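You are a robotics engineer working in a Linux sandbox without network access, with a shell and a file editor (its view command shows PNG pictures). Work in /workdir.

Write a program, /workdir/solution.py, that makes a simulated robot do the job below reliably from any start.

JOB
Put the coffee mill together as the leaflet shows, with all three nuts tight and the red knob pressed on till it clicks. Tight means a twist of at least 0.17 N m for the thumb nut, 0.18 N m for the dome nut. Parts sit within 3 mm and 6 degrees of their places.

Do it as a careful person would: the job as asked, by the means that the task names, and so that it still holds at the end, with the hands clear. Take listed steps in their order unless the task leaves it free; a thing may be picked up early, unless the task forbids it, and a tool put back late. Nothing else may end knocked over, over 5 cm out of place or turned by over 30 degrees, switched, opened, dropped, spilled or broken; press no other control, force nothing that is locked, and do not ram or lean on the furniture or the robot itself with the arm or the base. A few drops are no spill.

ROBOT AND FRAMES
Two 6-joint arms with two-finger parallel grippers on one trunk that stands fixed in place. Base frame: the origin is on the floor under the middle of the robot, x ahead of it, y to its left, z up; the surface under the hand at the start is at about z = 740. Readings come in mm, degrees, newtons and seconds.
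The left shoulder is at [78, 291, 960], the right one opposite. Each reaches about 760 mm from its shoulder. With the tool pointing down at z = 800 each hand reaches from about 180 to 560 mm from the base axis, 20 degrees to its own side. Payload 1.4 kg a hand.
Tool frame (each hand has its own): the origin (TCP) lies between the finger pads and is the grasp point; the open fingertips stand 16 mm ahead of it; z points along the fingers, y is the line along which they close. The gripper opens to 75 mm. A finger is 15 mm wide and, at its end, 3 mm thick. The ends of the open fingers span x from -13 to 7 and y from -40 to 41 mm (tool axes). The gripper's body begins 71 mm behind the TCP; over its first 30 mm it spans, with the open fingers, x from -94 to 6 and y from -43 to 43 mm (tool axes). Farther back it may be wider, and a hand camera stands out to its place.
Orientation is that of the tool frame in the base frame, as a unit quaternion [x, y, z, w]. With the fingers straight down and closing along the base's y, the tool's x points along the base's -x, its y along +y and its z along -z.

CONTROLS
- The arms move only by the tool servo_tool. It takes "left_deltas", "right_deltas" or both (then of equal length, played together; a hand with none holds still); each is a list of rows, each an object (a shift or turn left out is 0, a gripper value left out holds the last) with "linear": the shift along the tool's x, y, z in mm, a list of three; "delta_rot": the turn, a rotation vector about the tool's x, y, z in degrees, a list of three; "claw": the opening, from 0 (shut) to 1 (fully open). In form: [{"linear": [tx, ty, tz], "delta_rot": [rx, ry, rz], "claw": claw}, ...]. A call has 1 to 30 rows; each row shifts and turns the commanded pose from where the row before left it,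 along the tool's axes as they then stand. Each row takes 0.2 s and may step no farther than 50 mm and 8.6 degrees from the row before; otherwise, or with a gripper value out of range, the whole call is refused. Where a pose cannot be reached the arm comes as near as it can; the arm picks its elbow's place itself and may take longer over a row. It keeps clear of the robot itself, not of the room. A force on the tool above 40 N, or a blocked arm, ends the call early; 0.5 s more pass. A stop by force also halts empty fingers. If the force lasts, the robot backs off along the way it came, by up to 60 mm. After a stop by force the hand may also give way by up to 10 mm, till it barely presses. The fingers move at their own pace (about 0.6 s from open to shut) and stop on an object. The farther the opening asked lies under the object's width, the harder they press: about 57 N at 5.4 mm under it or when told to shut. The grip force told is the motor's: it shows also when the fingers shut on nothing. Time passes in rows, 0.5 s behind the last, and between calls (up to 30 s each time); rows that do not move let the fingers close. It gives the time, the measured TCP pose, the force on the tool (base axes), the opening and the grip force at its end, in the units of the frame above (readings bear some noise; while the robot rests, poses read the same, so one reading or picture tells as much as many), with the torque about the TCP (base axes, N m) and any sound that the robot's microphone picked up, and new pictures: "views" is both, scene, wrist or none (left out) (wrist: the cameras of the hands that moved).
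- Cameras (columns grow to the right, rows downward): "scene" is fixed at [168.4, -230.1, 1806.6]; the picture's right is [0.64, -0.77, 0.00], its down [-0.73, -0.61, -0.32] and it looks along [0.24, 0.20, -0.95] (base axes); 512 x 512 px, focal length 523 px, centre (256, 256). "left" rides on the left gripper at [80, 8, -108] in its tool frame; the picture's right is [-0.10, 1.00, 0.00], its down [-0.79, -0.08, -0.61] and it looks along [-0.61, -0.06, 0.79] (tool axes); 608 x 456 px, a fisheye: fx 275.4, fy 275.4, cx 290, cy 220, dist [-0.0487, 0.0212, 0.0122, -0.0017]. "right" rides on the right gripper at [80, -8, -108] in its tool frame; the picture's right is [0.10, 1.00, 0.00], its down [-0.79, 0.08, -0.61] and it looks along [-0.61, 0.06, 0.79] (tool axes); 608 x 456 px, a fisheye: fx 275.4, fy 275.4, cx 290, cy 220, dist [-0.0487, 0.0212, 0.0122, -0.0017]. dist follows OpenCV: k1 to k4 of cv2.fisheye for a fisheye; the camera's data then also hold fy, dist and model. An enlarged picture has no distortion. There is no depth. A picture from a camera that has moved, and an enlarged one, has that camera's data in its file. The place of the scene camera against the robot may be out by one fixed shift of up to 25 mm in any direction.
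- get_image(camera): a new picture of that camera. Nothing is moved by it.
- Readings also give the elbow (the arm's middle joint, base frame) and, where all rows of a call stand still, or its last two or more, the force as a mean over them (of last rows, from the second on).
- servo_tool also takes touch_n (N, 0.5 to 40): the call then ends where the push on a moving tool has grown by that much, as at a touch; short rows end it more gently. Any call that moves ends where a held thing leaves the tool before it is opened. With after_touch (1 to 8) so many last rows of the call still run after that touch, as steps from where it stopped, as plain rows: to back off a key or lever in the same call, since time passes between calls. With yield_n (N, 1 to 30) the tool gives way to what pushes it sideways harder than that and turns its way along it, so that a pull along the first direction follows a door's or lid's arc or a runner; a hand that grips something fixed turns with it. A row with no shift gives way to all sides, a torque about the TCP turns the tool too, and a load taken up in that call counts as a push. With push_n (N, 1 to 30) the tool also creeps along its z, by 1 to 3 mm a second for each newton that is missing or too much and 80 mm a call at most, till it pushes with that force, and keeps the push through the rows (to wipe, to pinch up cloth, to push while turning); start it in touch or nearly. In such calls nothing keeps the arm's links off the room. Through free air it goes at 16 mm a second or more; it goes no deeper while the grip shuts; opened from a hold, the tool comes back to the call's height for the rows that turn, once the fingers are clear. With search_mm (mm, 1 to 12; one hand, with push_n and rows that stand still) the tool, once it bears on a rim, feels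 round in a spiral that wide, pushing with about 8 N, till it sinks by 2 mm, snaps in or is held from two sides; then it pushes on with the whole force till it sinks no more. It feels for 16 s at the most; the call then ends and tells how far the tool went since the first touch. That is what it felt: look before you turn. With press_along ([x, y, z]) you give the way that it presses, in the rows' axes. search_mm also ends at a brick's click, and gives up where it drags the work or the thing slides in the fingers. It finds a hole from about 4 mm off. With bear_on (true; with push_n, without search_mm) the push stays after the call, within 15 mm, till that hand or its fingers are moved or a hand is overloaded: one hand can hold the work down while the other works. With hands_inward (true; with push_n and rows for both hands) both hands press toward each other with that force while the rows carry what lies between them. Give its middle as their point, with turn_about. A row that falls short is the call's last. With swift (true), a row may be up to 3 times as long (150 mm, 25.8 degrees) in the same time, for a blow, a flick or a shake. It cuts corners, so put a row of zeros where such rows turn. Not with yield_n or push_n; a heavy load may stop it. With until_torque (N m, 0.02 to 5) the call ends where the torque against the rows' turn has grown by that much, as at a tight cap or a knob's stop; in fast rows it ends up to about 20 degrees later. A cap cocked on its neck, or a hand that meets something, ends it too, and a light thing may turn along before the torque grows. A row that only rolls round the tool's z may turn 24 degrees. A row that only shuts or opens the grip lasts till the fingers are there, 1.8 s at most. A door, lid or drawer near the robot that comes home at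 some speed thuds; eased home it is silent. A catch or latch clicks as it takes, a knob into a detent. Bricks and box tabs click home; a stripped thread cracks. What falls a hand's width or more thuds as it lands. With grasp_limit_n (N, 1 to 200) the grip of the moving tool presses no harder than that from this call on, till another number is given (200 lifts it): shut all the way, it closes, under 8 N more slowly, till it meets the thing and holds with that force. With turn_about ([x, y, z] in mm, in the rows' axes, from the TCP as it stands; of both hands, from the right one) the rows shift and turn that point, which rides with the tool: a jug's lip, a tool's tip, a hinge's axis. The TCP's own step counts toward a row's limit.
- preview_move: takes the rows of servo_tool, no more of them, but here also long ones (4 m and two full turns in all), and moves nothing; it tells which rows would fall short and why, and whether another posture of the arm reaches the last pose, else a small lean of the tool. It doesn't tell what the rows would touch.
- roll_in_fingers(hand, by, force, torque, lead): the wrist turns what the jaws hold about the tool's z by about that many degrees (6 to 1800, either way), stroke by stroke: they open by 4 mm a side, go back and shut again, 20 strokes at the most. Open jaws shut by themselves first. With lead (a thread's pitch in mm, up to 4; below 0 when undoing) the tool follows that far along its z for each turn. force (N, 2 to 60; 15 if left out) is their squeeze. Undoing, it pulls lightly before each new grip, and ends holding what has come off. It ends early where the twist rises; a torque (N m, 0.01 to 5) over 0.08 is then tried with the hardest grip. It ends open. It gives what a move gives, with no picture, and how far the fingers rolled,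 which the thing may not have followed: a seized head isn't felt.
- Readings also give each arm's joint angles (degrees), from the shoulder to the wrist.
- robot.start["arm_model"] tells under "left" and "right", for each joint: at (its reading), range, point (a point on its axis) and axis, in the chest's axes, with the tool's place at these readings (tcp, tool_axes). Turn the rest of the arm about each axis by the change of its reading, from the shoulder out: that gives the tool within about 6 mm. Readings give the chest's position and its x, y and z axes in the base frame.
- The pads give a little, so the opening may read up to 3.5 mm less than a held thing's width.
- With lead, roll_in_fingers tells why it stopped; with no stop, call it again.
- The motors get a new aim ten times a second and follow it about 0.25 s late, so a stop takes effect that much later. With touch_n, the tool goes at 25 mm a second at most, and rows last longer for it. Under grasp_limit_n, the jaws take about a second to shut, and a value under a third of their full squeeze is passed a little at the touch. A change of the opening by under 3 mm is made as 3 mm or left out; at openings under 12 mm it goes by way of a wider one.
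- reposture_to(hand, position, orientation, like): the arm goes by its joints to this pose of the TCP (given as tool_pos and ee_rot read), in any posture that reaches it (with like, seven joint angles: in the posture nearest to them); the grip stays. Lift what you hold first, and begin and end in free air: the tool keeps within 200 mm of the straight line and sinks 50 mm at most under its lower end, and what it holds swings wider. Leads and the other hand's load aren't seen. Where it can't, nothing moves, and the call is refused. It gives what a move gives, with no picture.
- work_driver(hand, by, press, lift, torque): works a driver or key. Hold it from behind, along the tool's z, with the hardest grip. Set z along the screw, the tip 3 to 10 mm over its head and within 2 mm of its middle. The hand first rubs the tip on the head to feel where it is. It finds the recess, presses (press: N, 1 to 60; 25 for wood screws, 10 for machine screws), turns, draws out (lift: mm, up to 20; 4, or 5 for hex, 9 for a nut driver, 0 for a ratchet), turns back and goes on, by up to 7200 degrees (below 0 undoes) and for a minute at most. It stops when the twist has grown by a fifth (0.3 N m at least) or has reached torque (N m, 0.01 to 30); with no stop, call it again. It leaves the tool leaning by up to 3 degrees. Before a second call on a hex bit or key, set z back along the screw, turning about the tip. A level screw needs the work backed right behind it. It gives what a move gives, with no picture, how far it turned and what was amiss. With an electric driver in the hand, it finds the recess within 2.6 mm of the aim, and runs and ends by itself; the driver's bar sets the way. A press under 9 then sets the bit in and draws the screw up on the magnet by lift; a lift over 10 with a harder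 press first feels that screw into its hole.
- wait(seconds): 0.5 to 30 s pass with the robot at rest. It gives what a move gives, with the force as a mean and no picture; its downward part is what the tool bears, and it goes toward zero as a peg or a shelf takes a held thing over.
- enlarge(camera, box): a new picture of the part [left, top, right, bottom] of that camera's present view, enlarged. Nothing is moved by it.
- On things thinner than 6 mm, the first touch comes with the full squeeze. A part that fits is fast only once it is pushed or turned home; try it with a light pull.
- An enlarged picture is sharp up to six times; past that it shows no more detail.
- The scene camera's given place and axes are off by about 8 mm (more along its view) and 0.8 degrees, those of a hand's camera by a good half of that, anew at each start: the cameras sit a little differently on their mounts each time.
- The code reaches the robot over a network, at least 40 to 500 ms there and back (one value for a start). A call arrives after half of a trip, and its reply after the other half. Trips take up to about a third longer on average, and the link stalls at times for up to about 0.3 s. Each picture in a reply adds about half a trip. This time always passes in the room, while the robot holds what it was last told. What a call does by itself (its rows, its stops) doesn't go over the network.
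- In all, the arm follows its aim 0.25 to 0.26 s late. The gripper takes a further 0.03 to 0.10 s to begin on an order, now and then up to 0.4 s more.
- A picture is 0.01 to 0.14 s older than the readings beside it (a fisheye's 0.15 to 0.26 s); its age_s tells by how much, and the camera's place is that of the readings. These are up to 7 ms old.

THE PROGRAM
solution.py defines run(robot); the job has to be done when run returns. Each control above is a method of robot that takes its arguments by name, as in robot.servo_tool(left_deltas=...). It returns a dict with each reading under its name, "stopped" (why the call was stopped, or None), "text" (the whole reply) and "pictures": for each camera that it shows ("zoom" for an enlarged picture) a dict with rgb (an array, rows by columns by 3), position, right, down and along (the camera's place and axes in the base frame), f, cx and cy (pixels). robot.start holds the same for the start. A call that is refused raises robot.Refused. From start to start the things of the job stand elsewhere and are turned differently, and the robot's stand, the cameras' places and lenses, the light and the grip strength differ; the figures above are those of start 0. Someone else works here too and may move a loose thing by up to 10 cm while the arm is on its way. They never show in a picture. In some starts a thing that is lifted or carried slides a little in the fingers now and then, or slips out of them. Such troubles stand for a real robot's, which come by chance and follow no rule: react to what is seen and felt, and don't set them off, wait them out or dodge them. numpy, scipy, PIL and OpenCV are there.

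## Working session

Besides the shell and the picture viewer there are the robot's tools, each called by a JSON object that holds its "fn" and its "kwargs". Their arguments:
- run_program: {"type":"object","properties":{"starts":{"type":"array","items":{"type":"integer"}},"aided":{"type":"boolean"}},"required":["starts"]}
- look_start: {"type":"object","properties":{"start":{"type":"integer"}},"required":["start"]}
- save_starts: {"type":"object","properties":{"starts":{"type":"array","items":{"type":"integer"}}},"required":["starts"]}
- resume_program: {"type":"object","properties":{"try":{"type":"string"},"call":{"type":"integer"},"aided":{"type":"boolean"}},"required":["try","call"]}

Start 0 reads:
clock: 0.0
left_tool_pos: [288.0, 167.0, 1001.5]
left_ee_rot: [0.004, 1.0, -0.006, 0.0]
left_contact_force: [-0.1, 0.5, 0.4]
left_ft_torque: [0.03, 0.0, 0.02]
left_grip_width: 75.0
left_finger_force: 0.1
left_joint angles: [25.8, 6.6, 0.0, 92.7, 80.4, 89.4, 25.3]
left_elbow: [105.0, 278.1, 1222.1]
right_tool_pos: [267.1, -455.6, 998.9]
right_ee_rot: [0.004, 1.0, -0.005, -0.003]
right_contact_force: [0.8, 0.1, 0.5]
right_ft_torque: [0.0, -0.01, 0.02]
right_grip_width: 75.0
right_finger_force: 0.1
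right_joint angles: [-31.4, 5.2, 0.0, 94.9, 79.9, 90.7, -30.9]
right_elbow: [96.9, -323.2, 1223.1]
chest position: [0.0, 0.1, 960.0]
chest axes: [[1.0, 0.0, 0.0], [0.0, 1.0, 0.0], [0.0, 0.0, 1.0]]
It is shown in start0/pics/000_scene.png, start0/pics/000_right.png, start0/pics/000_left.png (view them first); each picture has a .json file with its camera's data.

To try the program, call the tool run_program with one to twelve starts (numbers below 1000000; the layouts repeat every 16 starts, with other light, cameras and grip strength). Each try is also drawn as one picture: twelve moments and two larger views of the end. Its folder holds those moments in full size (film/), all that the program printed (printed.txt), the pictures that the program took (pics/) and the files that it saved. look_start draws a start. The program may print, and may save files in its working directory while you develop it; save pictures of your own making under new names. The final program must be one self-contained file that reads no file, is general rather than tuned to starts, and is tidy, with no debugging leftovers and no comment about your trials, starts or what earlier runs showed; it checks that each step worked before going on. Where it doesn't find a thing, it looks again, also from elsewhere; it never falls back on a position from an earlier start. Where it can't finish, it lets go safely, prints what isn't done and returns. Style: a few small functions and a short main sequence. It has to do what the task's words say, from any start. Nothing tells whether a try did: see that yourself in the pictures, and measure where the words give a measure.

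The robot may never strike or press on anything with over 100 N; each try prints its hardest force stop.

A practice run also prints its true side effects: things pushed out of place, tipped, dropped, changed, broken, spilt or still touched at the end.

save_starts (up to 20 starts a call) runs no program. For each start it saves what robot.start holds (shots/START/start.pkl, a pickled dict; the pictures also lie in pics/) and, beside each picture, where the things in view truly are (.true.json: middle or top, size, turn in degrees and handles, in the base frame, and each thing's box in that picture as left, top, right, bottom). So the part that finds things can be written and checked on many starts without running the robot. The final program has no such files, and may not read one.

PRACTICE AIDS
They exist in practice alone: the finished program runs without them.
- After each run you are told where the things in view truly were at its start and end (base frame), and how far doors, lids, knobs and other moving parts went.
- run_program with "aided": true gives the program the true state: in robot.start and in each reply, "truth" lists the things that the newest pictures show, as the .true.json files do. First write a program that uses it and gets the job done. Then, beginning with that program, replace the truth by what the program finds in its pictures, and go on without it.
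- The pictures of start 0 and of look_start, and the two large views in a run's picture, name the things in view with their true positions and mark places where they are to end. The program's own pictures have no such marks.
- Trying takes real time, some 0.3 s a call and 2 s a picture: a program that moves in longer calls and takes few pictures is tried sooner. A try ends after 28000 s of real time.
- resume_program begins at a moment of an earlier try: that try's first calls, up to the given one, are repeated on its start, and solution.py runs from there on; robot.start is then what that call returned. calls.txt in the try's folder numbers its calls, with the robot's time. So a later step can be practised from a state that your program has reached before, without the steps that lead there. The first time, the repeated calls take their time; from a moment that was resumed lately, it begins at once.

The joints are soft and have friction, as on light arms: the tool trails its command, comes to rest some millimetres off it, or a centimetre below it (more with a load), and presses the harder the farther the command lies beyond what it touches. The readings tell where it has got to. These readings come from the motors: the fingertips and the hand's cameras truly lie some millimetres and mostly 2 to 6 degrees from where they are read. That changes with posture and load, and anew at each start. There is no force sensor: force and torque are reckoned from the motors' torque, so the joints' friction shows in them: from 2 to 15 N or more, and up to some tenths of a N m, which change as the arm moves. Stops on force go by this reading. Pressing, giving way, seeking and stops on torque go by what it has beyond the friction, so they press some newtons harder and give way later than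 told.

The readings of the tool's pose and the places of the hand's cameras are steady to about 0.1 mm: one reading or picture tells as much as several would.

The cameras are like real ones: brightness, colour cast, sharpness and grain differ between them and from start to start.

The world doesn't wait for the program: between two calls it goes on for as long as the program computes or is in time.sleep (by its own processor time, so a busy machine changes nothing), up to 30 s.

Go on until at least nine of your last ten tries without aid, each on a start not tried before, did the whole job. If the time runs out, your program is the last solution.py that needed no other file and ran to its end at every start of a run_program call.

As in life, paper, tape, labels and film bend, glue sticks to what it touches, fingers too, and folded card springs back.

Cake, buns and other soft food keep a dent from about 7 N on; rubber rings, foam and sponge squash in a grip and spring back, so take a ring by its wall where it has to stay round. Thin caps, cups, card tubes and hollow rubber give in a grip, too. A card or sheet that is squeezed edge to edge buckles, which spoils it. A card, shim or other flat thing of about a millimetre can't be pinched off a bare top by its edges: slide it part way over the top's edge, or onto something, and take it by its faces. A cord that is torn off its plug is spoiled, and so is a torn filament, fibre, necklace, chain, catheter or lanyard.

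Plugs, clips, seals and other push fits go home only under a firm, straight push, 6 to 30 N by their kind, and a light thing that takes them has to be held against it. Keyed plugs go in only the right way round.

```bash
cd /workdir; ls -laR . | head -50; cat start0/pics/*.json; nproc; free -g; python3 -c "import cv2, scipy, numpy; print(cv2.__version__, scipy.__version__, numpy.__version__)"
```

```text
.:
total 16
drwxr-xr-x  4 agent agent 4096 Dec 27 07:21 .
drwxr-xr-x 22 root  root  4096 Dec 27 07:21 ..
drwxr-xr-x  2 agent agent 4096 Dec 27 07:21 pics
drwxr-xr-x  3 agent agent 4096 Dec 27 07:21 start0

./pics:
total 8
drwxr-xr-x 2 agent agent 4096 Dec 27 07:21 .
drwxr-xr-x 4 agent agent 4096 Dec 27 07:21 ..

./start0:
total 12
drwxr-xr-x 3 agent agent 4096 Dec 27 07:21 .
drwxr-xr-x 4 agent agent 4096 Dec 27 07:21 ..
drwxr-xr-x 2 agent agent 4096 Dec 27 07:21 pics

./start0/pics:
total 1128
drwxr-xr-x 2 agent agent   4096 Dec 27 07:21 .
drwxr-xr-x 3 agent agent   4096 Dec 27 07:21 ..
-rw-r--r-- 1 agent agent    274 Jan  1  1970 000_left.json
-rw-r--r-- 1 agent agent 379161 Jan  1  1970 000_left.png
-rw-r--r-- 1 agent agent    274 Jan  1  1970 000_right.json
-rw-r--r-- 1 agent agent 349003 Jan  1  1970 000_right.png
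-rw-r--r-- 1 agent agent    195 Jan  1  1970 000_scene.json
-rw-r--r-- 1 agent agent 397438 Jan  1  1970 000_scene.png
{"position": [208.9, 177.6, 1109.6], "right": [0.1046, 0.9944, -0.012], "down": [0.7873, -0.0754, 0.6119], "along": [0.6076, -0.0735, -0.7909], "f": 275.4, "cx": 290.0, "cy": 220.0, "fy": 275.4, "dist": [-0.0487, 0.0212, 0.0122, -0.0017], "model": "fisheye", "age_s": 0.172}{"position": [187.4, -462.2, 1108.0], "right": [-0.0896, 0.9959, -0.0101], "down": [0.792, 0.0775, 0.6055], "along": [0.6039, 0.0463, -0.7958], "f": 275.4, "cx": 290.0, "cy": 220.0, "fy": 275.4, "dist": [-0.0487, 0.0212, 0.0122, -0.0017], "model": "fisheye", "age_s": 0.213}{"position": [168.4, -230.1, 1806.6], "right": [0.6434, -0.7655, 0.0], "down": [-0.7263, -0.6104, -0.3162], "along": [0.242, 0.2034, -0.9487], "f": 523.4, "cx": 256.0, "cy": 256.0, "age_s": 0.12}2
               total        used        free      shared  buff/cache   available
Mem:               3           0           3           0           0           3
Swap:              0           0           0
4.12.0 1.16.1 2.3.5
```

View /workdir/start0/pics/000_scene.png

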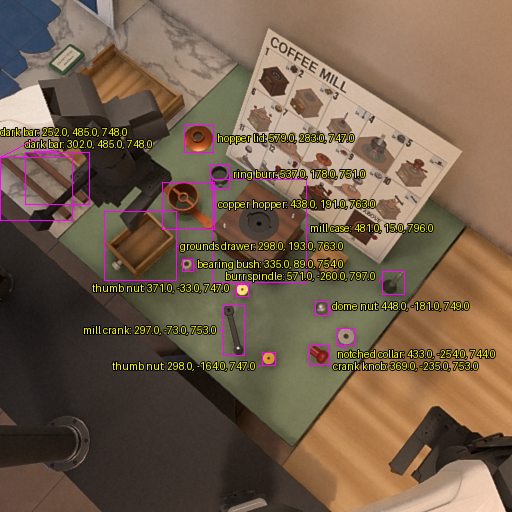

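View /workdir/start0/pics/000_right.png

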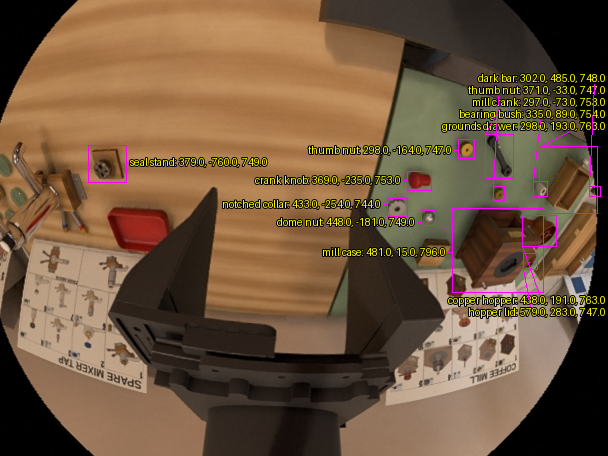

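View /workdir/start0/pics/000_left.png

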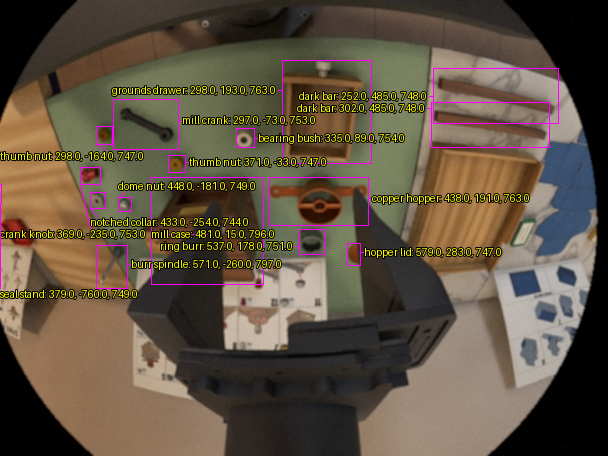

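```bash
cd /workdir; cat > solution.py <<'EOF'
import numpy as np, pickle
from PIL import Image
def run(robot):
    s = robot.start
    print({k:(v if k not in('pictures',) else list(v)) for k,v in s.items()})
    boxes = [[240,20,470,250],[250,30,350,130],[320,70,420,170],[370,110,470,210],[240,90,340,190],[290,130,390,230],[330,170,430,270],
      [160,110,260,210],[150,160,250,260],[210,170,320,280],[100,200,200,300],[180,250,290,370],[290,270,390,370],[330,240,420,330]]
    for i,b in enumerate(boxes):
        r = robot.enlarge(camera='scene', box=b)
        p = r['pictures']['zoom']
        print(i, p['rgb'].shape, {k:v for k,v in p.items() if k!='rgb'})
    print(r['text'])
EOF
```

```text
(no output)
```

{"fn": "run_program", "kwargs": {"starts": [0], "aided": true}}

```text
start 0: the program ran to its end; ended at 2 s after 14 calls; force stops 0; side effects: none; picture: runs/001_start0/film.png
truly, at the start (base frame, mm): mill case middle [481.0, 15.0, 796.0], turned -86.0 degrees; grounds drawer middle [298.0, 193.0, 763.0], turned -95.0 degrees; burr spindle middle [571.0, -260.0, 797.0], turned 163.0 degrees; ring burr middle [537.0, 178.0, 751.0], turned 45.0 degrees; copper hopper middle [438.0, 191.0, 763.0], turned -91.0 degrees; bearing bush middle [335.0, 89.0, 754.0], turned 27.0 degrees; hopper lid middle [579.0, 283.0, 747.0], turned -160.0 degrees; notched collar middle [433.0, -254.0, 744.0], turned 5.0 degrees; mill crank middle [297.0, -73.0, 753.0], turned -125.0 degrees; thumb nut middle [298.0, -164.0, 747.0], turned -45.0 degrees; thumb nut middle [371.0, -33.0, 747.0], turned 15.0 degrees; dome nut middle [448.0, -181.0, 749.0], turned -124.0 degrees; crank knob middle [369.0, -235.0, 753.0], turned 91.0 degrees; seal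 stand middle [379.0, -760.0, 749.0], turned 90.0 degrees; dark bar middle [302.0, 485.0, 748.0], turned -90.0 degrees; dark bar middle [252.0, 485.0, 748.0], turned -90.0 degrees
truly, at the end (base frame, mm): mill case middle [481.0, 15.0, 796.0], turned -86.0 degrees; grounds drawer middle [298.0, 193.0, 763.0], turned -95.0 degrees; burr spindle middle [571.0, -260.0, 797.0], turned 163.0 degrees; ring burr middle [537.0, 178.0, 751.0], turned 45.0 degrees; copper hopper middle [438.0, 191.0, 763.0], turned -91.0 degrees; bearing bush middle [335.0, 89.0, 754.0], turned 27.0 degrees; hopper lid middle [579.0, 283.0, 747.0], turned -160.0 degrees; notched collar middle [433.0, -254.0, 744.0], turned 5.0 degrees; mill crank middle [297.0, -73.0, 753.0], turned -125.0 degrees; thumb nut middle [298.0, -164.0, 747.0], turned -45.0 degrees; thumb nut middle [371.0, -33.0, 747.0], turned 15.0 degrees; dome nut middle [448.0, -181.0, 749.0], turned -124.0 degrees; crank knob middle [369.0, -235.0, 753.0], turned 91.0 degrees; seal stand middle [379.0, -760.0, 749.0], turned 90.0 degrees; dark bar middle [302.0, 485.0, 748.0], turned -90.0 degrees; dark bar middle [252.0, 485.0, 748.0], turned -90.0 degrees
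, 'right': array([ 0.6434, -0.7655,  0.    ]), 'down': array([-0.7263, -0.6104, -0.3162]), 'along': array([ 0.242 ,  0.2034, -0.9487]), 'f': 2679.9, 'cx': 81.9, 'cy': 849.9, 'age_s': 0.114}
5 (512, 512, 3) {'position': array([ 168.4, -230.1, 1806.6]), 'right': array([ 0.6434, -0.7655,  0.    ]), 'down': array([-0.7263, -0.6104, -0.3162]), 'along': array([ 0.242 ,  0.2034, -0.9487]), 'f': 2679.9, 'cx': -174.1, 'cy': 645.1, 'age_s': 0.124}
6 (512, 512, 3) {'position': array([ 168.4, -230.1, 1806.6]), 'right': array([ 0.6434, -0.7655,  0.    ]), 'down': array([-0.7263, -0.6104, -0.3162]), 'along': array([ 0.242 ,  0.2034, -0.9487]), 'f': 2679.9, 'cx': -378.9, 'cy': 440.3, 'age_s': 0.11}
7 (512, 512, 3) {'position': array([ 168.4, -230.1, 1806.6]), 'right': array([ 0.6434, -0.7655,  0.    ]), 'down': array([-0.7263, -0.6104, -0.3162]), 'along': array([ 0.242 ,  0.2034, -0.9487]), 'f': 2679.9, 'cx': 491.5, 'cy': 747.5, 'age_s': 0.096}
8 (512, 512, 3) {'position': array([ 168.4, -230.1, 1806.6]), 'right': array([ 0.6434, -0.7655,  0.    ]), 'down': array([-0.7263, -0.6104, -0.3162]), 'along': array([ 0.242 ,  0.2034, -0.9487]), 'f': 2679.9, 'cx': 542.7, 'cy': 491.5, 'age_s': 0.115}
9 (512, 512, 3) {'position': array([ 168.4, -230.1, 1806.6]), 'right': array([ 0.6434, -0.7655,  0.    ]), 'down': array([-0.7263, -0.6104, -0.3162]), 'along': array([ 0.242 ,  0.2034, -0.9487]), 'f': 2436.3, 'cx': 214.1, 'cy': 400.3, 'age_s': 0.111}
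10 (512, 512, 3) {'position': array([ 168.4, -230.1, 1806.6]), 'right': array([ 0.6434, -0.7655,  0.    ]), 'down': array([-0.7263, -0.6104, -0.3162]), 'along': array([ 0.242 ,  0.2034, -0.9487]), 'f': 2679.9, 'cx': 798.7, 'cy': 286.7, 'age_s': 0.121}
11 (512, 512, 3) {'position': array([ 168.4, -230.1, 1806.6]), 'right': array([ 0.6434, -0.7655,  0.    ]), 'down': array([-0.7263, -0.6104, -0.3162]), 'along': array([ 0.242 ,  0.2034, -0.9487]), 'f': 2233.2, 'cx': 345.6, 'cy': 25.6, 'age_s': 0.097}
12 (512, 512, 3) {'position': array([ 168.4, -230.1, 1806.6]), 'right': array([ 0.6434, -0.7655,  0.    ]), 'down': array([-0.7263, -0.6104, -0.3162]), 'along': array([ 0.242 ,  0.2034, -0.9487]), 'f': 2679.9, 'cx': -174.1, 'cy': -71.7, 'age_s': 0.107}
13 (512, 512, 3) {'position': array([ 168.4, -230.1, 1806.6]), 'right': array([ 0.6434, -0.7655,  0.    ]), 'down': array([-0.7263, -0.6104, -0.3162]), 'along': array([ 0.242 ,  0.2034, -0.9487]), 'f': 2977.7, 'cx': -421.0, 'cy': 91.0, 'age_s': 0.093}
5.69 times; it has an f, cx and cy of its own
```

{"fn": "save_starts", "kwargs": {"starts": [0,1,2,3,4,5,6,7,8,9,10,11,12,13,14,15]}}

```text
shots/0: start.pkl, pics/000_scene.true.json, pics/000_right.true.json, pics/000_left.true.json
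shots/1: start.pkl, pics/000_scene.true.json, pics/000_right.true.json, pics/000_left.true.json
shots/2: start.pkl, pics/000_scene.true.json, pics/000_right.true.json, pics/000_left.true.json
shots/3: start.pkl, pics/000_scene.true.json, pics/000_right.true.json, pics/000_left.true.json
shots/4: start.pkl, pics/000_scene.true.json, pics/000_right.true.json, pics/000_left.true.json
shots/5: start.pkl, pics/000_scene.true.json, pics/000_right.true.json, pics/000_left.true.json
shots/6: start.pkl, pics/000_scene.true.json, pics/000_right.true.json, pics/000_left.true.json
shots/7: start.pkl, pics/000_scene.true.json, pics/000_right.true.json, pics/000_left.true.json
shots/8: start.pkl, pics/000_scene.true.json, pics/000_right.true.json, pics/000_left.true.json
shots/9: start.pkl, pics/000_scene.true.json, pics/000_right.true.json, pics/000_left.true.json
shots/10: start.pkl, pics/000_scene.true.json, pics/000_right.true.json, pics/000_left.true.json
shots/11: start.pkl, pics/000_scene.true.json, pics/000_right.true.json, pics/000_left.true.json
shots/12: start.pkl, pics/000_scene.true.json, pics/000_right.true.json, pics/000_left.true.json
shots/13: start.pkl, pics/000_scene.true.json, pics/000_right.true.json, pics/000_left.true.json
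shots/14: start.pkl, pics/000_scene.true.json, pics/000_right.true.json, pics/000_left.true.json
shots/15: start.pkl, pics/000_scene.true.json, pics/000_right.true.json, pics/000_left.true.json
```

```bash
cd /workdir; ls -R runs/001_start0; head -c 9000 runs/001_start0/printed.txt; cat shots/0/pics/000_scene.true.json
```

```text
runs/001_start0:
calls.txt
film
film.png
pics
printed.txt
solution.py

runs/001_start0/film:
00_0s.png
01_0s.png
02_0s.png
03_0s.png
04_0s.png
05_0s.png
06_2s.png
07_2s.png
08_2s.png
09_2s.png
10_2s.png
11_2s.png

runs/001_start0/pics:
000_left.json
000_left.png
000_right.json
000_right.png
000_scene.json
000_scene.png
001_zoom.json
001_zoom.png
002_zoom.json
002_zoom.png
003_zoom.json
003_zoom.png
004_zoom.json
004_zoom.png
005_zoom.json
005_zoom.png
006_zoom.json
006_zoom.png
007_zoom.json
007_zoom.png
008_zoom.json
008_zoom.png
009_zoom.json
009_zoom.png
010_zoom.json
010_zoom.png
011_zoom.json
011_zoom.png
012_zoom.json
012_zoom.png
013_zoom.json
013_zoom.png
014_zoom.json
014_zoom.png
{'stopped': None, 'text': 'clock: 0.0\nleft_tool_pos: [288.0, 167.0, 1001.5]\nleft_ee_rot: [0.004, 1.0, -0.006, 0.0]\nleft_contact_force: [-0.1, 0.5, 0.4]\nleft_ft_torque: [0.03, 0.0, 0.02]\nleft_grip_width: 75.0\nleft_finger_force: 0.1\nleft_joint angles: [25.8, 6.6, 0.0, 92.7, 80.4, 89.4, 25.3]\nleft_elbow: [105.0, 278.1, 1222.1]\nright_tool_pos: [267.1, -455.6, 998.9]\nright_ee_rot: [0.004, 1.0, -0.005, -0.003]\nright_contact_force: [0.8, 0.1, 0.5]\nright_ft_torque: [0.0, -0.01, 0.02]\nright_grip_width: 75.0\nright_finger_force: 0.1\nright_joint angles: [-31.4, 5.2, 0.0, 94.9, 79.9, 90.7, -30.9]\nright_elbow: [96.9, -323.2, 1223.1]\nchest position: [0.0, 0.1, 960.0]\nchest axes: [[1.0, 0.0, 0.0], [0.0, 1.0, 0.0], [0.0, 0.0, 1.0]]', 'clock': 0.0, 'left_tool_pos':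 [288.0, 167.0, 1001.5], 'left_ee_rot': [0.004, 1.0, -0.006, 0.0], 'left_contact_force': [-0.1, 0.5, 0.4], 'left_ft_torque': [0.03, 0.0, 0.02], 'left_grip_width': 75.0, 'left_finger_force': 0.1, 'left_joint angles': [25.8, 6.6, 0.0, 92.7, 80.4, 89.4, 25.3], 'left_elbow': [105.0, 278.1, 1222.1], 'right_tool_pos': [267.1, -455.6, 998.9], 'right_ee_rot': [0.004, 1.0, -0.005, -0.003], 'right_contact_force': [0.8, 0.1, 0.5], 'right_ft_torque': [0.0, -0.01, 0.02], 'right_grip_width': 75.0, 'right_finger_force': 0.1, 'right_joint angles': [-31.4, 5.2, 0.0, 94.9, 79.9, 90.7, -30.9], 'right_elbow': [96.9, -323.2, 1223.1], 'chest position': [0.0, 0.1, 960.0], 'chest axes': [[1.0, 0.0, 0.0], [0.0, 1.0, 0.0], [0.0, 0.0, 1.0]], 'truth': [{'name': 'mill case', 'centre': [481.0, 15.0, 796.0], 'size': [140.0, 140.0, 112.0], 'yaw': -86.0, 'tilt': 0, 'foot_top_z': [740.0, 852.0]}, {'name': 'grounds drawer', 'centre': [298.0, 193.0, 763.0], 'size': [96.0, 132.0, 46.0], 'yaw': -95.0, 'tilt': 0, 'foot_top_z': [740.0, 786.0]}, {'name': 'burr spindle', 'centre': [571.0, -260.0, 797.0], 'size': [31.0, 31.0, 113.0], 'yaw': 163.0, 'tilt': 0, 'foot_top_z': [740.0, 853.0]}, {'name': 'ring burr', 'centre': [537.0, 178.0, 751.0], 'size': [52.0, 41.0, 22.0], 'yaw': 45.0, 'tilt': 0, 'foot_top_z': [740.0, 762.0]}, {'name': 'copper hopper', 'centre': [438.0, 191.0, 763.0], 'size': [158.0, 64.0, 46.0], 'yaw': -91.0, 'tilt': 0, 'foot_top_z': [740.0, 786.0]}, {'name': 'bearing bush', 'centre': [335.0, 89.0, 754.0], 'size': [20.0, 20.0, 27.0], 'yaw': 27.0, 'tilt': 0, 'foot_top_z': [740.0, 767.0]}, {'name': 'hopper lid', 'centre': [579.0, 283.0, 747.0], 'size': [66.0, 66.0, 14.0], 'yaw': -160.0, 'tilt': 0, 'foot_top_z': [740.0, 754.0]}, {'name': 'notched collar', 'centre': [433.0, -254.0, 744.0], 'size': [33.0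, 33.0, 9.0], 'yaw': 5.0, 'tilt': 0, 'foot_top_z': [740.0, 749.0]}, {'name': 'mill crank', 'centre': [297.0, -73.0, 753.0], 'size': [103.0, 21.0, 26.0], 'yaw': -125.0, 'tilt': 0, 'foot_top_z': [740.0, 766.0]}, {'name': 'thumb nut', 'centre': [298.0, -164.0, 747.0], 'size': [24.0, 24.0, 14.0], 'yaw': -45.0, 'tilt': 0, 'foot_top_z': [740.0, 754.0]}, {'name': 'thumb nut', 'centre': [371.0, -33.0, 747.0], 'size': [24.0, 24.0, 14.0], 'yaw': 15.0, 'tilt': 0, 'foot_top_z': [740.0, 754.0]}, {'name': 'dome nut', 'centre': [448.0, -181.0, 749.0], 'size': [25.0, 25.0, 18.0], 'yaw': -124.0, 'tilt': 0, 'foot_top_z': [740.0, 757.0]}, {'name': 'crank knob', 'centre': [369.0, -235.0, 753.0], 'size': [28.0, 28.0, 36.0], 'yaw': 91.0, 'tilt': 78, 'foot_top_z': [735.0, 770.0]}, {'name': 'seal stand', 'centre': [379.0, -760.0, 749.0], 'size': [56.0, 56.0, 18.0], 'yaw': 90.0, 'tilt': 0, 'foot_top_z': [740.0, 758.0]}, {'name': 'dark bar', 'centre': [302.0, 485.0, 748.0], 'size': [244.0, 16.0, 16.0], 'yaw': -90.0, 'tilt': 0, 'foot_top_z': [740.0, 756.0]}, {'name': 'dark bar', 'centre': [252.0, 485.0, 748.0], 'size': [244.0, 16.0, 16.0], 'yaw': -90.0, 'tilt': 0, 'foot_top_z': [740.0, 756.0]}], 'pictures': ['scene', 'right', 'left'], 'arm_model': {'left': {'at': [25.78, 6.61, 0.0, 92.73, 80.41, 89.36, 25.32], 'range': [[-148.0, 173.0], [-88.0, 118.0], [0.0, 0.0], [2.0, 175.0], [-88.0, 88.0], [2.0, 178.0], [-118.0, 118.0]], 'point': [[60.0, 300.0, -40.9], [78.0, 291.3, 0.0], [78.0, 291.3, 0.0], [105.4, 278.1, 262.2], [331.8, 168.7, 281.7], [367.7, 151.4, 207.9], [332.1, 168.1, 172.4]], 'axis': [[0.0, 0.0, -1.0], [0.4349, 0.9005, 0.0], [0.0, 0.0, 0.0], [0.4349, 0.9005, 0.0], [0.4349, 0.9005, 0.0], [0.9005, -0.4349, 0.0044], [0.0009, 0.012, 0.9999]], 'slides': [False, False, False, False, False, False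, False], 'tcp': [288.0, 166.9, 41.4], 'tool_axes': [[-1.0, 0.0081, 0.0008], [0.0081, 0.9999, -0.012], [-0.0009, -0.012, -0.9999]]}, 'right': {'at': [-31.44, 5.19, 0.0, 94.95, 79.87, 90.72, -30.93], 'range': [[-148.0, 173.0], [-88.0, 118.0], [0.0, 0.0], [2.0, 175.0], [-88.0, 88.0], [2.0, 178.0], [-118.0, 118.0]], 'point': [[60.0, -300.0, -40.9], [77.1, -310.4, 0.0], [77.1, -310.4, 0.0], [97.4, -322.9, 262.9], [312.2, -454.2, 278.9], [345.9, -474.8, 204.9], [312.0, -454.6, 169.6]], 'axis': [[0.0, 0.0, 1.0], [0.5216, 0.8532, 0.0], [0.0, 0.0, 0.0], [0.5216, 0.8532, 0.0], [0.5216, 0.8532, 0.0], [-0.8532, 0.5216, 0.0001], [-0.0067, -0.0107, -0.9999]], 'slides': [False, False, False, False, False, False, False], 'tcp': [267.1, -455.6, 38.9], 'tool_axes': [[-0.9999, 0.009, 0.0066], [0.0089, 0.9999, -0.0107], [-0.0067, -0.0107, -0.9999]]}}}
0 (512, 512, 3) {'position': array([ 168.4, -230.1, 1806.6]), 'right': array([ 0.6434, -0.7655,  0.    ]), 'down': array([-0.7263, -0.6104, -0.3162]), 'along': array([ 0.242 ,  0.2034, -0.9487]), 'f': 1165.2, 'cx': 35.6, 'cy': 525.4, 'age_s': 0.099}
1 (512, 512, 3) {'position': array([ 168.4, -230.1, 1806.6]), 'right': array([ 0.6434, -0.7655,  0.    ]), 'down': array([-0.7263, -0.6104, -0.3162]), 'along': array([ 0.242 ,  0.2034, -0.9487]), 'f': 2679.9, 'cx': 30.7, 'cy': 1157.1, 'age_s': 0.119}
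2 (512, 512, 3) {'position': array([ 168.4, -230.1, 1806.6]), 'right': array([ 0.6434, -0.7655,  0.    ]), 'down': array([-0.7263, -0.6104, -0.3162]), 'along': array([ 0.242 ,  0.2034, -0.9487]), 'f': 2679.9, 'cx': -327.7, 'cy': 952.3, 'age_s': 0.095}
3 (512, 512, 3) {'position': array([ 168.4, -230.1, 1806.6]), 'right': array([ 0.6434, -0.7655,  0.    ]), 'down': array([-0.7263, -0.6104, -0.3162]), 'along': array([ 0.242 ,  0.2034, -0.9487]), 'f': 2679.9, 'cx': -583.7, 'cy': 747.5, 'age_s': 0.104}
4 (512, 512, 3) {'position': array([ 168.4, -230.1, 1806.6]), 'right': array([ 0.6434, -0.7655,  0.    ]), 'down': array([-0.7263, -0.6104, -0.3162]), 'along': array([ 0.242 ,  0.2034, -0.9487]), 'f': 2679.9, 'cx': 81.9, 'cy': 849.9, 'age_s': 0.114}
5 (512, 512, 3) {'position': array([ 168.4, -230.1, 1806.6]), 'right': array([ 0.6434, -0.7655,  0.    ]), 'down': array([-0.7263, -0.6104, -0.3162]), 'along': array([ 0.242 ,  0.2034, -0.9487]), 'f': 2679.9, 'cx': -174.1, 'cy': 645.1, 'age_s': 0.124}
6 (512, 512, 3) {'position': array([ 168.4, -230.1, 1806.6]), 'right': array([ 0.6434, -0.7655,  0.    ]), 'down': array([-0.7263, -0.6104, -0.3162]), 'along': array([ 0.242 ,  0.2034, -0.9487]), 'f': 2679.9, 'cx': -378.9, 'cy': 440.3, 'age_s': 0.11}
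7 (512, 512, 3) {'position': array([ 168.4, -230.1, 1806.6]), 'right': array([ 0.6434, -0.7655,  0.    ]), 'down': array([-0.7263, -0.6104, -0.3162]), 'along': array([ 0.242 ,  0.2034, -0.9487]), 'f': 2679.9, 'cx': 491.5, 'cy': 747.5, 'age_s': 0.096}
8 (512, 512, 3) {'position': array([ 168.4, -230.1, 1806.6]), 'right': array([ 0.6434, -0.7655,  0.    ]), 'down': array([-0.7263, -0.6104, -0.3162]), 'along': array([ 0.242 ,  0.2034, -0.9487]), 'f': 2679.9, 'cx': 542.7, 'cy': 491.5, 'age_s': 0.115}
9 (512, 512, 3) {'position': array([ 168.4, -230.1, 1806.6]), 'right': array([ 0.6434, -0.7655,  0.    ]), 'down': array([-0.7263, -0.6104, -0.3162]), 'along': array([ 0.242 ,  0.2034, -0.9487]), 'f': 2436.3, 'cx': 214.1, 'cy': 400.3, 'age_s': 0.111}
10 (512, 512, 3) {'position': array([ 168.4, -230.1, 1806.6]), 'right': array([ 0.6434, -0.7655,  0.    ]), 'down': array([-0.7263, -0.6104, -0.3162]), 'along': array([ 0.242 ,  0.2034, -0.9487]), 'f': 2679.9, 'cx': 798.7, 'cy': 286.7, 'age_s': 0.121}
11 (512, 512, 3) {'position': array([ 168.4, -230.1, 1806.6]), 'right': array([ 0.6434, -0.7655,  0.    ]), 'down': array([-0.7263, -0.6104, -0.3162]), 'along': array([ 0.242 ,  0.2034, -0.9487]), 'f': 2233.2, 'cx': 345.6, 'cy': 25.6, 'age_s': 0.097}
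12 (512, 512, 3) {'position': array([ 168.4, -230.1, 1806.6]), 'right': array([ 0.6434, -0.7655,  0.    ]), 'down': array([-0.7263, -0.6104, -0.3162]), 'along': array([ 0.242 ,  0.2034, -0.9487]), 'f': 2679.9, 'cx': -174.1, 'cy': -71.7, 'age_s': 0.107}
13 (512, 512, 3) {'position': array([ 168.4, -230.1, 1806.6]), 'right': array([ 0.6434, -0.7655,  0.    ]), 'down': array([-0.7263, -0.6104, -0.3162]), 'along': array([ 0.242 ,  0.2034, -0.9487]), 'f': 2977.7, 'cx': -421.0, 'cy': 91.0, 'age_s': 0.093}
5.69 times; it has an f, cx and cy of its own
{"time_s": 0.0, "things": [{"name": "mill case", "centre": [481.0, 15.0, 796.0], "size": [140.0, 140.0, 112.0], "yaw": -86.0, "tilt": 0, "foot_top_z": [740.0, 852.0], "box": [212, 179, 306, 282]}, {"name": "grounds drawer", "centre": [298.0, 193.0, 763.0], "size": [96.0, 132.0, 46.0], "yaw": -95.0, "tilt": 0, "foot_top_z": [740.0, 786.0], "box": [104, 211, 176, 280]}, {"name": "burr spindle", "centre": [571.0, -260.0, 797.0], "size": [31.0, 31.0, 113.0], "yaw": 163.0, "tilt": 0, "foot_top_z": [740.0, 853.0], "box": [382, 271, 404, 294]}, {"name": "ring burr", "centre": [537.0, 178.0, 751.0], "size": [52.0, 41.0, 22.0], "yaw": 45.0, "tilt": 0, "foot_top_z": [740.0, 762.0], "box": [210, 164, 229, 188]}, {"name": "copper hopper", "centre": [438.0, 191.0, 763.0], "size": [158.0, 64.0, 46.0], "yaw": -91.0, "tilt": 0, "foot_top_z": [740.0, 786.0], "box": [162, 182, 214, 229]}, {"name": "bearing bush", "centre": [335.0, 89.0, 754.0], "size": [20.0, 20.0, 27.0], "yaw": 27.0, "tilt": 0, "foot_top_z": [740.0, 767.0], "box": [182, 259, 193, 271]}, {"name": "hopper lid", "centre": [579.0, 283.0, 747.0], "size": [66.0, 66.0, 14.0], "yaw": -160.0, "tilt": 0, "foot_top_z": [740.0, 754.0], "box": [184, 125, 213, 152]}, {"name": "notched collar",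 "centre": [433.0, -254.0, 744.0], "size": [33.0, 33.0, 9.0], "yaw": 5.0, "tilt": 0, "foot_top_z": [740.0, 749.0], "box": [337, 328, 354, 345]}, {"name": "mill crank", "centre": [297.0, -73.0, 753.0], "size": [103.0, 21.0, 26.0], "yaw": -125.0, "tilt": 0, "foot_top_z": [740.0, 766.0], "box": [223, 305, 244, 355]}, {"name": "thumb nut", "centre": [298.0, -164.0, 747.0], "size": [24.0, 24.0, 14.0], "yaw": -45.0, "tilt": 0, "foot_top_z": [740.0, 754.0], "box": [262, 352, 275, 365]}, {"name": "thumb nut", "centre": [371.0, -33.0, 747.0], "size": [24.0, 24.0, 14.0], "yaw": 15.0, "tilt": 0, "foot_top_z": [740.0, 754.0], "box": [236, 284, 248, 296]}, {"name": "dome nut", "centre": [448.0, -181.0, 749.0], "size": [25.0, 25.0, 18.0], "yaw": -124.0, "tilt": 0, "foot_top_z": [740.0, 757.0], "box": [315, 301, 328, 315]}, {"name": "crank knob", "centre": [369.0, -235.0, 753.0], "size": [28.0, 28.0, 36.0], "yaw": 91.0, "tilt": 78, "foot_top_z": [735.0, 770.0], "box": [309, 345, 329, 364]}, {"name": "seal stand", "centre": [379.0, -760.0, 749.0], "size": [56.0, 56.0, 18.0], "yaw": 90.0, "tilt": 0, "foot_top_z": [740.0, 758.0]}, {"name": "dark bar", "centre": [302.0, 485.0, 748.0], "size": [244.0, 16.0, 16.0], "yaw": -90.0, "tilt": 0, "foot_top_z": [740.0, 756.0], "box": [25, 152, 89, 204]}, {"name": "dark bar", "centre": [252.0, 485.0, 748.0], "size": [244.0, 16.0, 16.0], "yaw": -90.0, "tilt": 0, "foot_top_z": [740.0, 756.0], "box": [0, 157, 72, 220]}]}
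```

View /workdir/runs/001_start0/film.png

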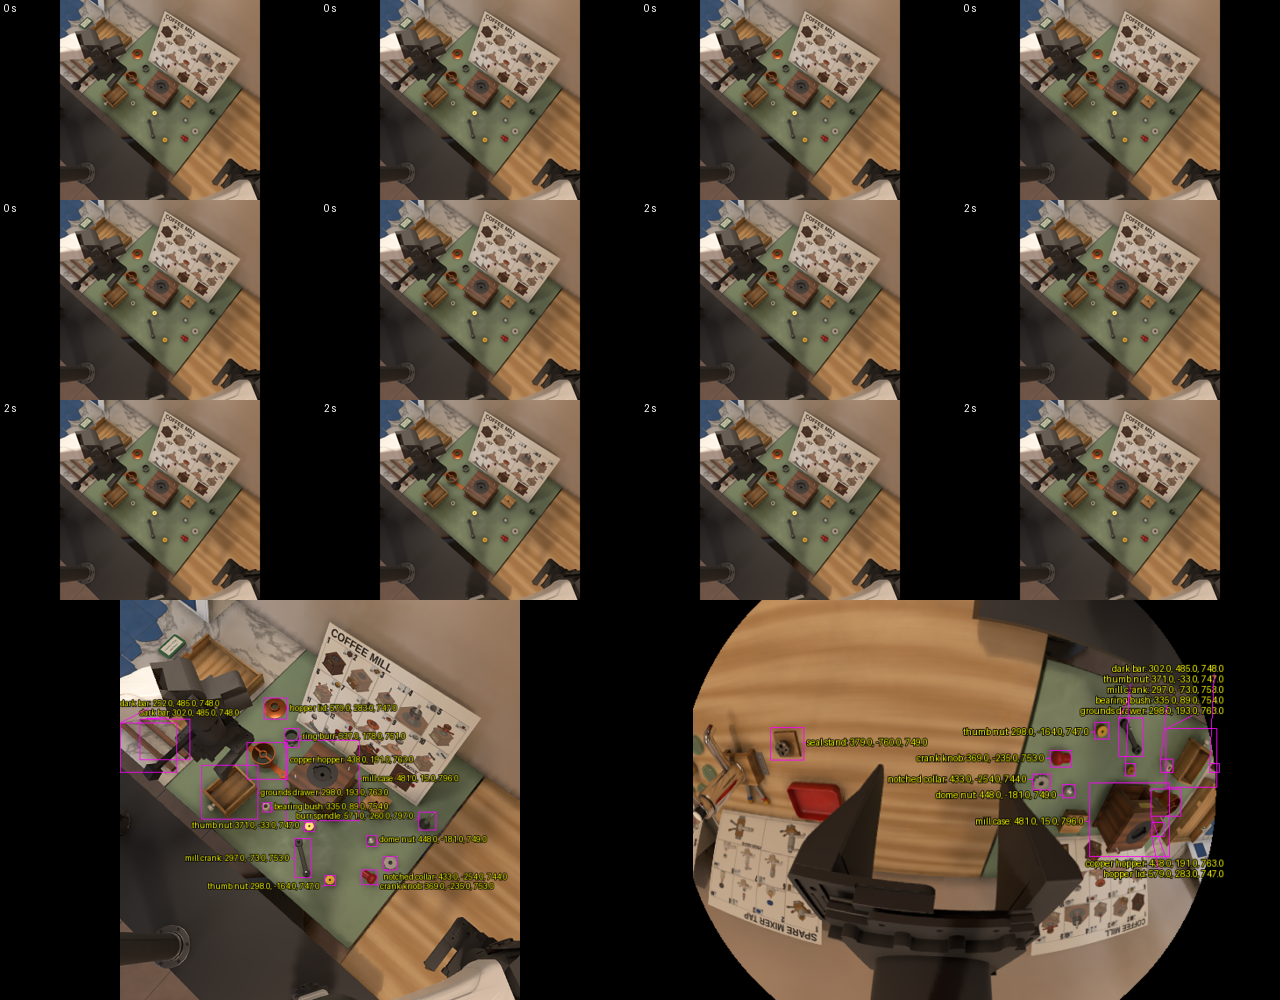

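```bash
cd /workdir; mkdir -p dev; cat > dev/leaf.py <<'EOF'
import cv2, json, numpy as np
d='runs/001_start0/pics/'
S=5.12
can=np.zeros((int(512*S),int(512*S),3),np.uint8)
for i in range(1,15):
    j=json.load(open(d+'%03d_zoom.json'%i)); im=cv2.imread(d+'%03d_zoom.png'%i)
    k=523.4*S/j['f']
    M=np.array([[k,0,256*S-k*j['cx']],[0,k,256*S-k*j['cy']]])
    w=cv2.warpAffine(im,M,can.shape[1::-1],flags=cv2.INTER_CUBIC)
    m=cv2.warpAffine(np.ones((512,512),np.uint8),M,can.shape[1::-1],flags=cv2.INTER_NEAREST)
    m=cv2.erode(m,np.ones((5,5)))
    can[m>0]=w[m>0]
cv2.imwrite('dev/mosaic.png',can)
src=np.float32([[268,28],[461,151],[386,262],[237,158]])*S
dst=np.float32([[0,0],[1500,0],[1500,1100],[0,1100]])
cv2.imwrite('dev/leaf.png',cv2.warpPerspective(can,cv2.getPerspectiveTransform(src,dst),(1500,1100),flags=cv2.INTER_CUBIC))
cv2.imwrite('dev/parts.png',can[int(110*S):int(380*S),int(100*S):int(420*S)])
EOF
python3 dev/leaf.py
```

```text
(no output)
```

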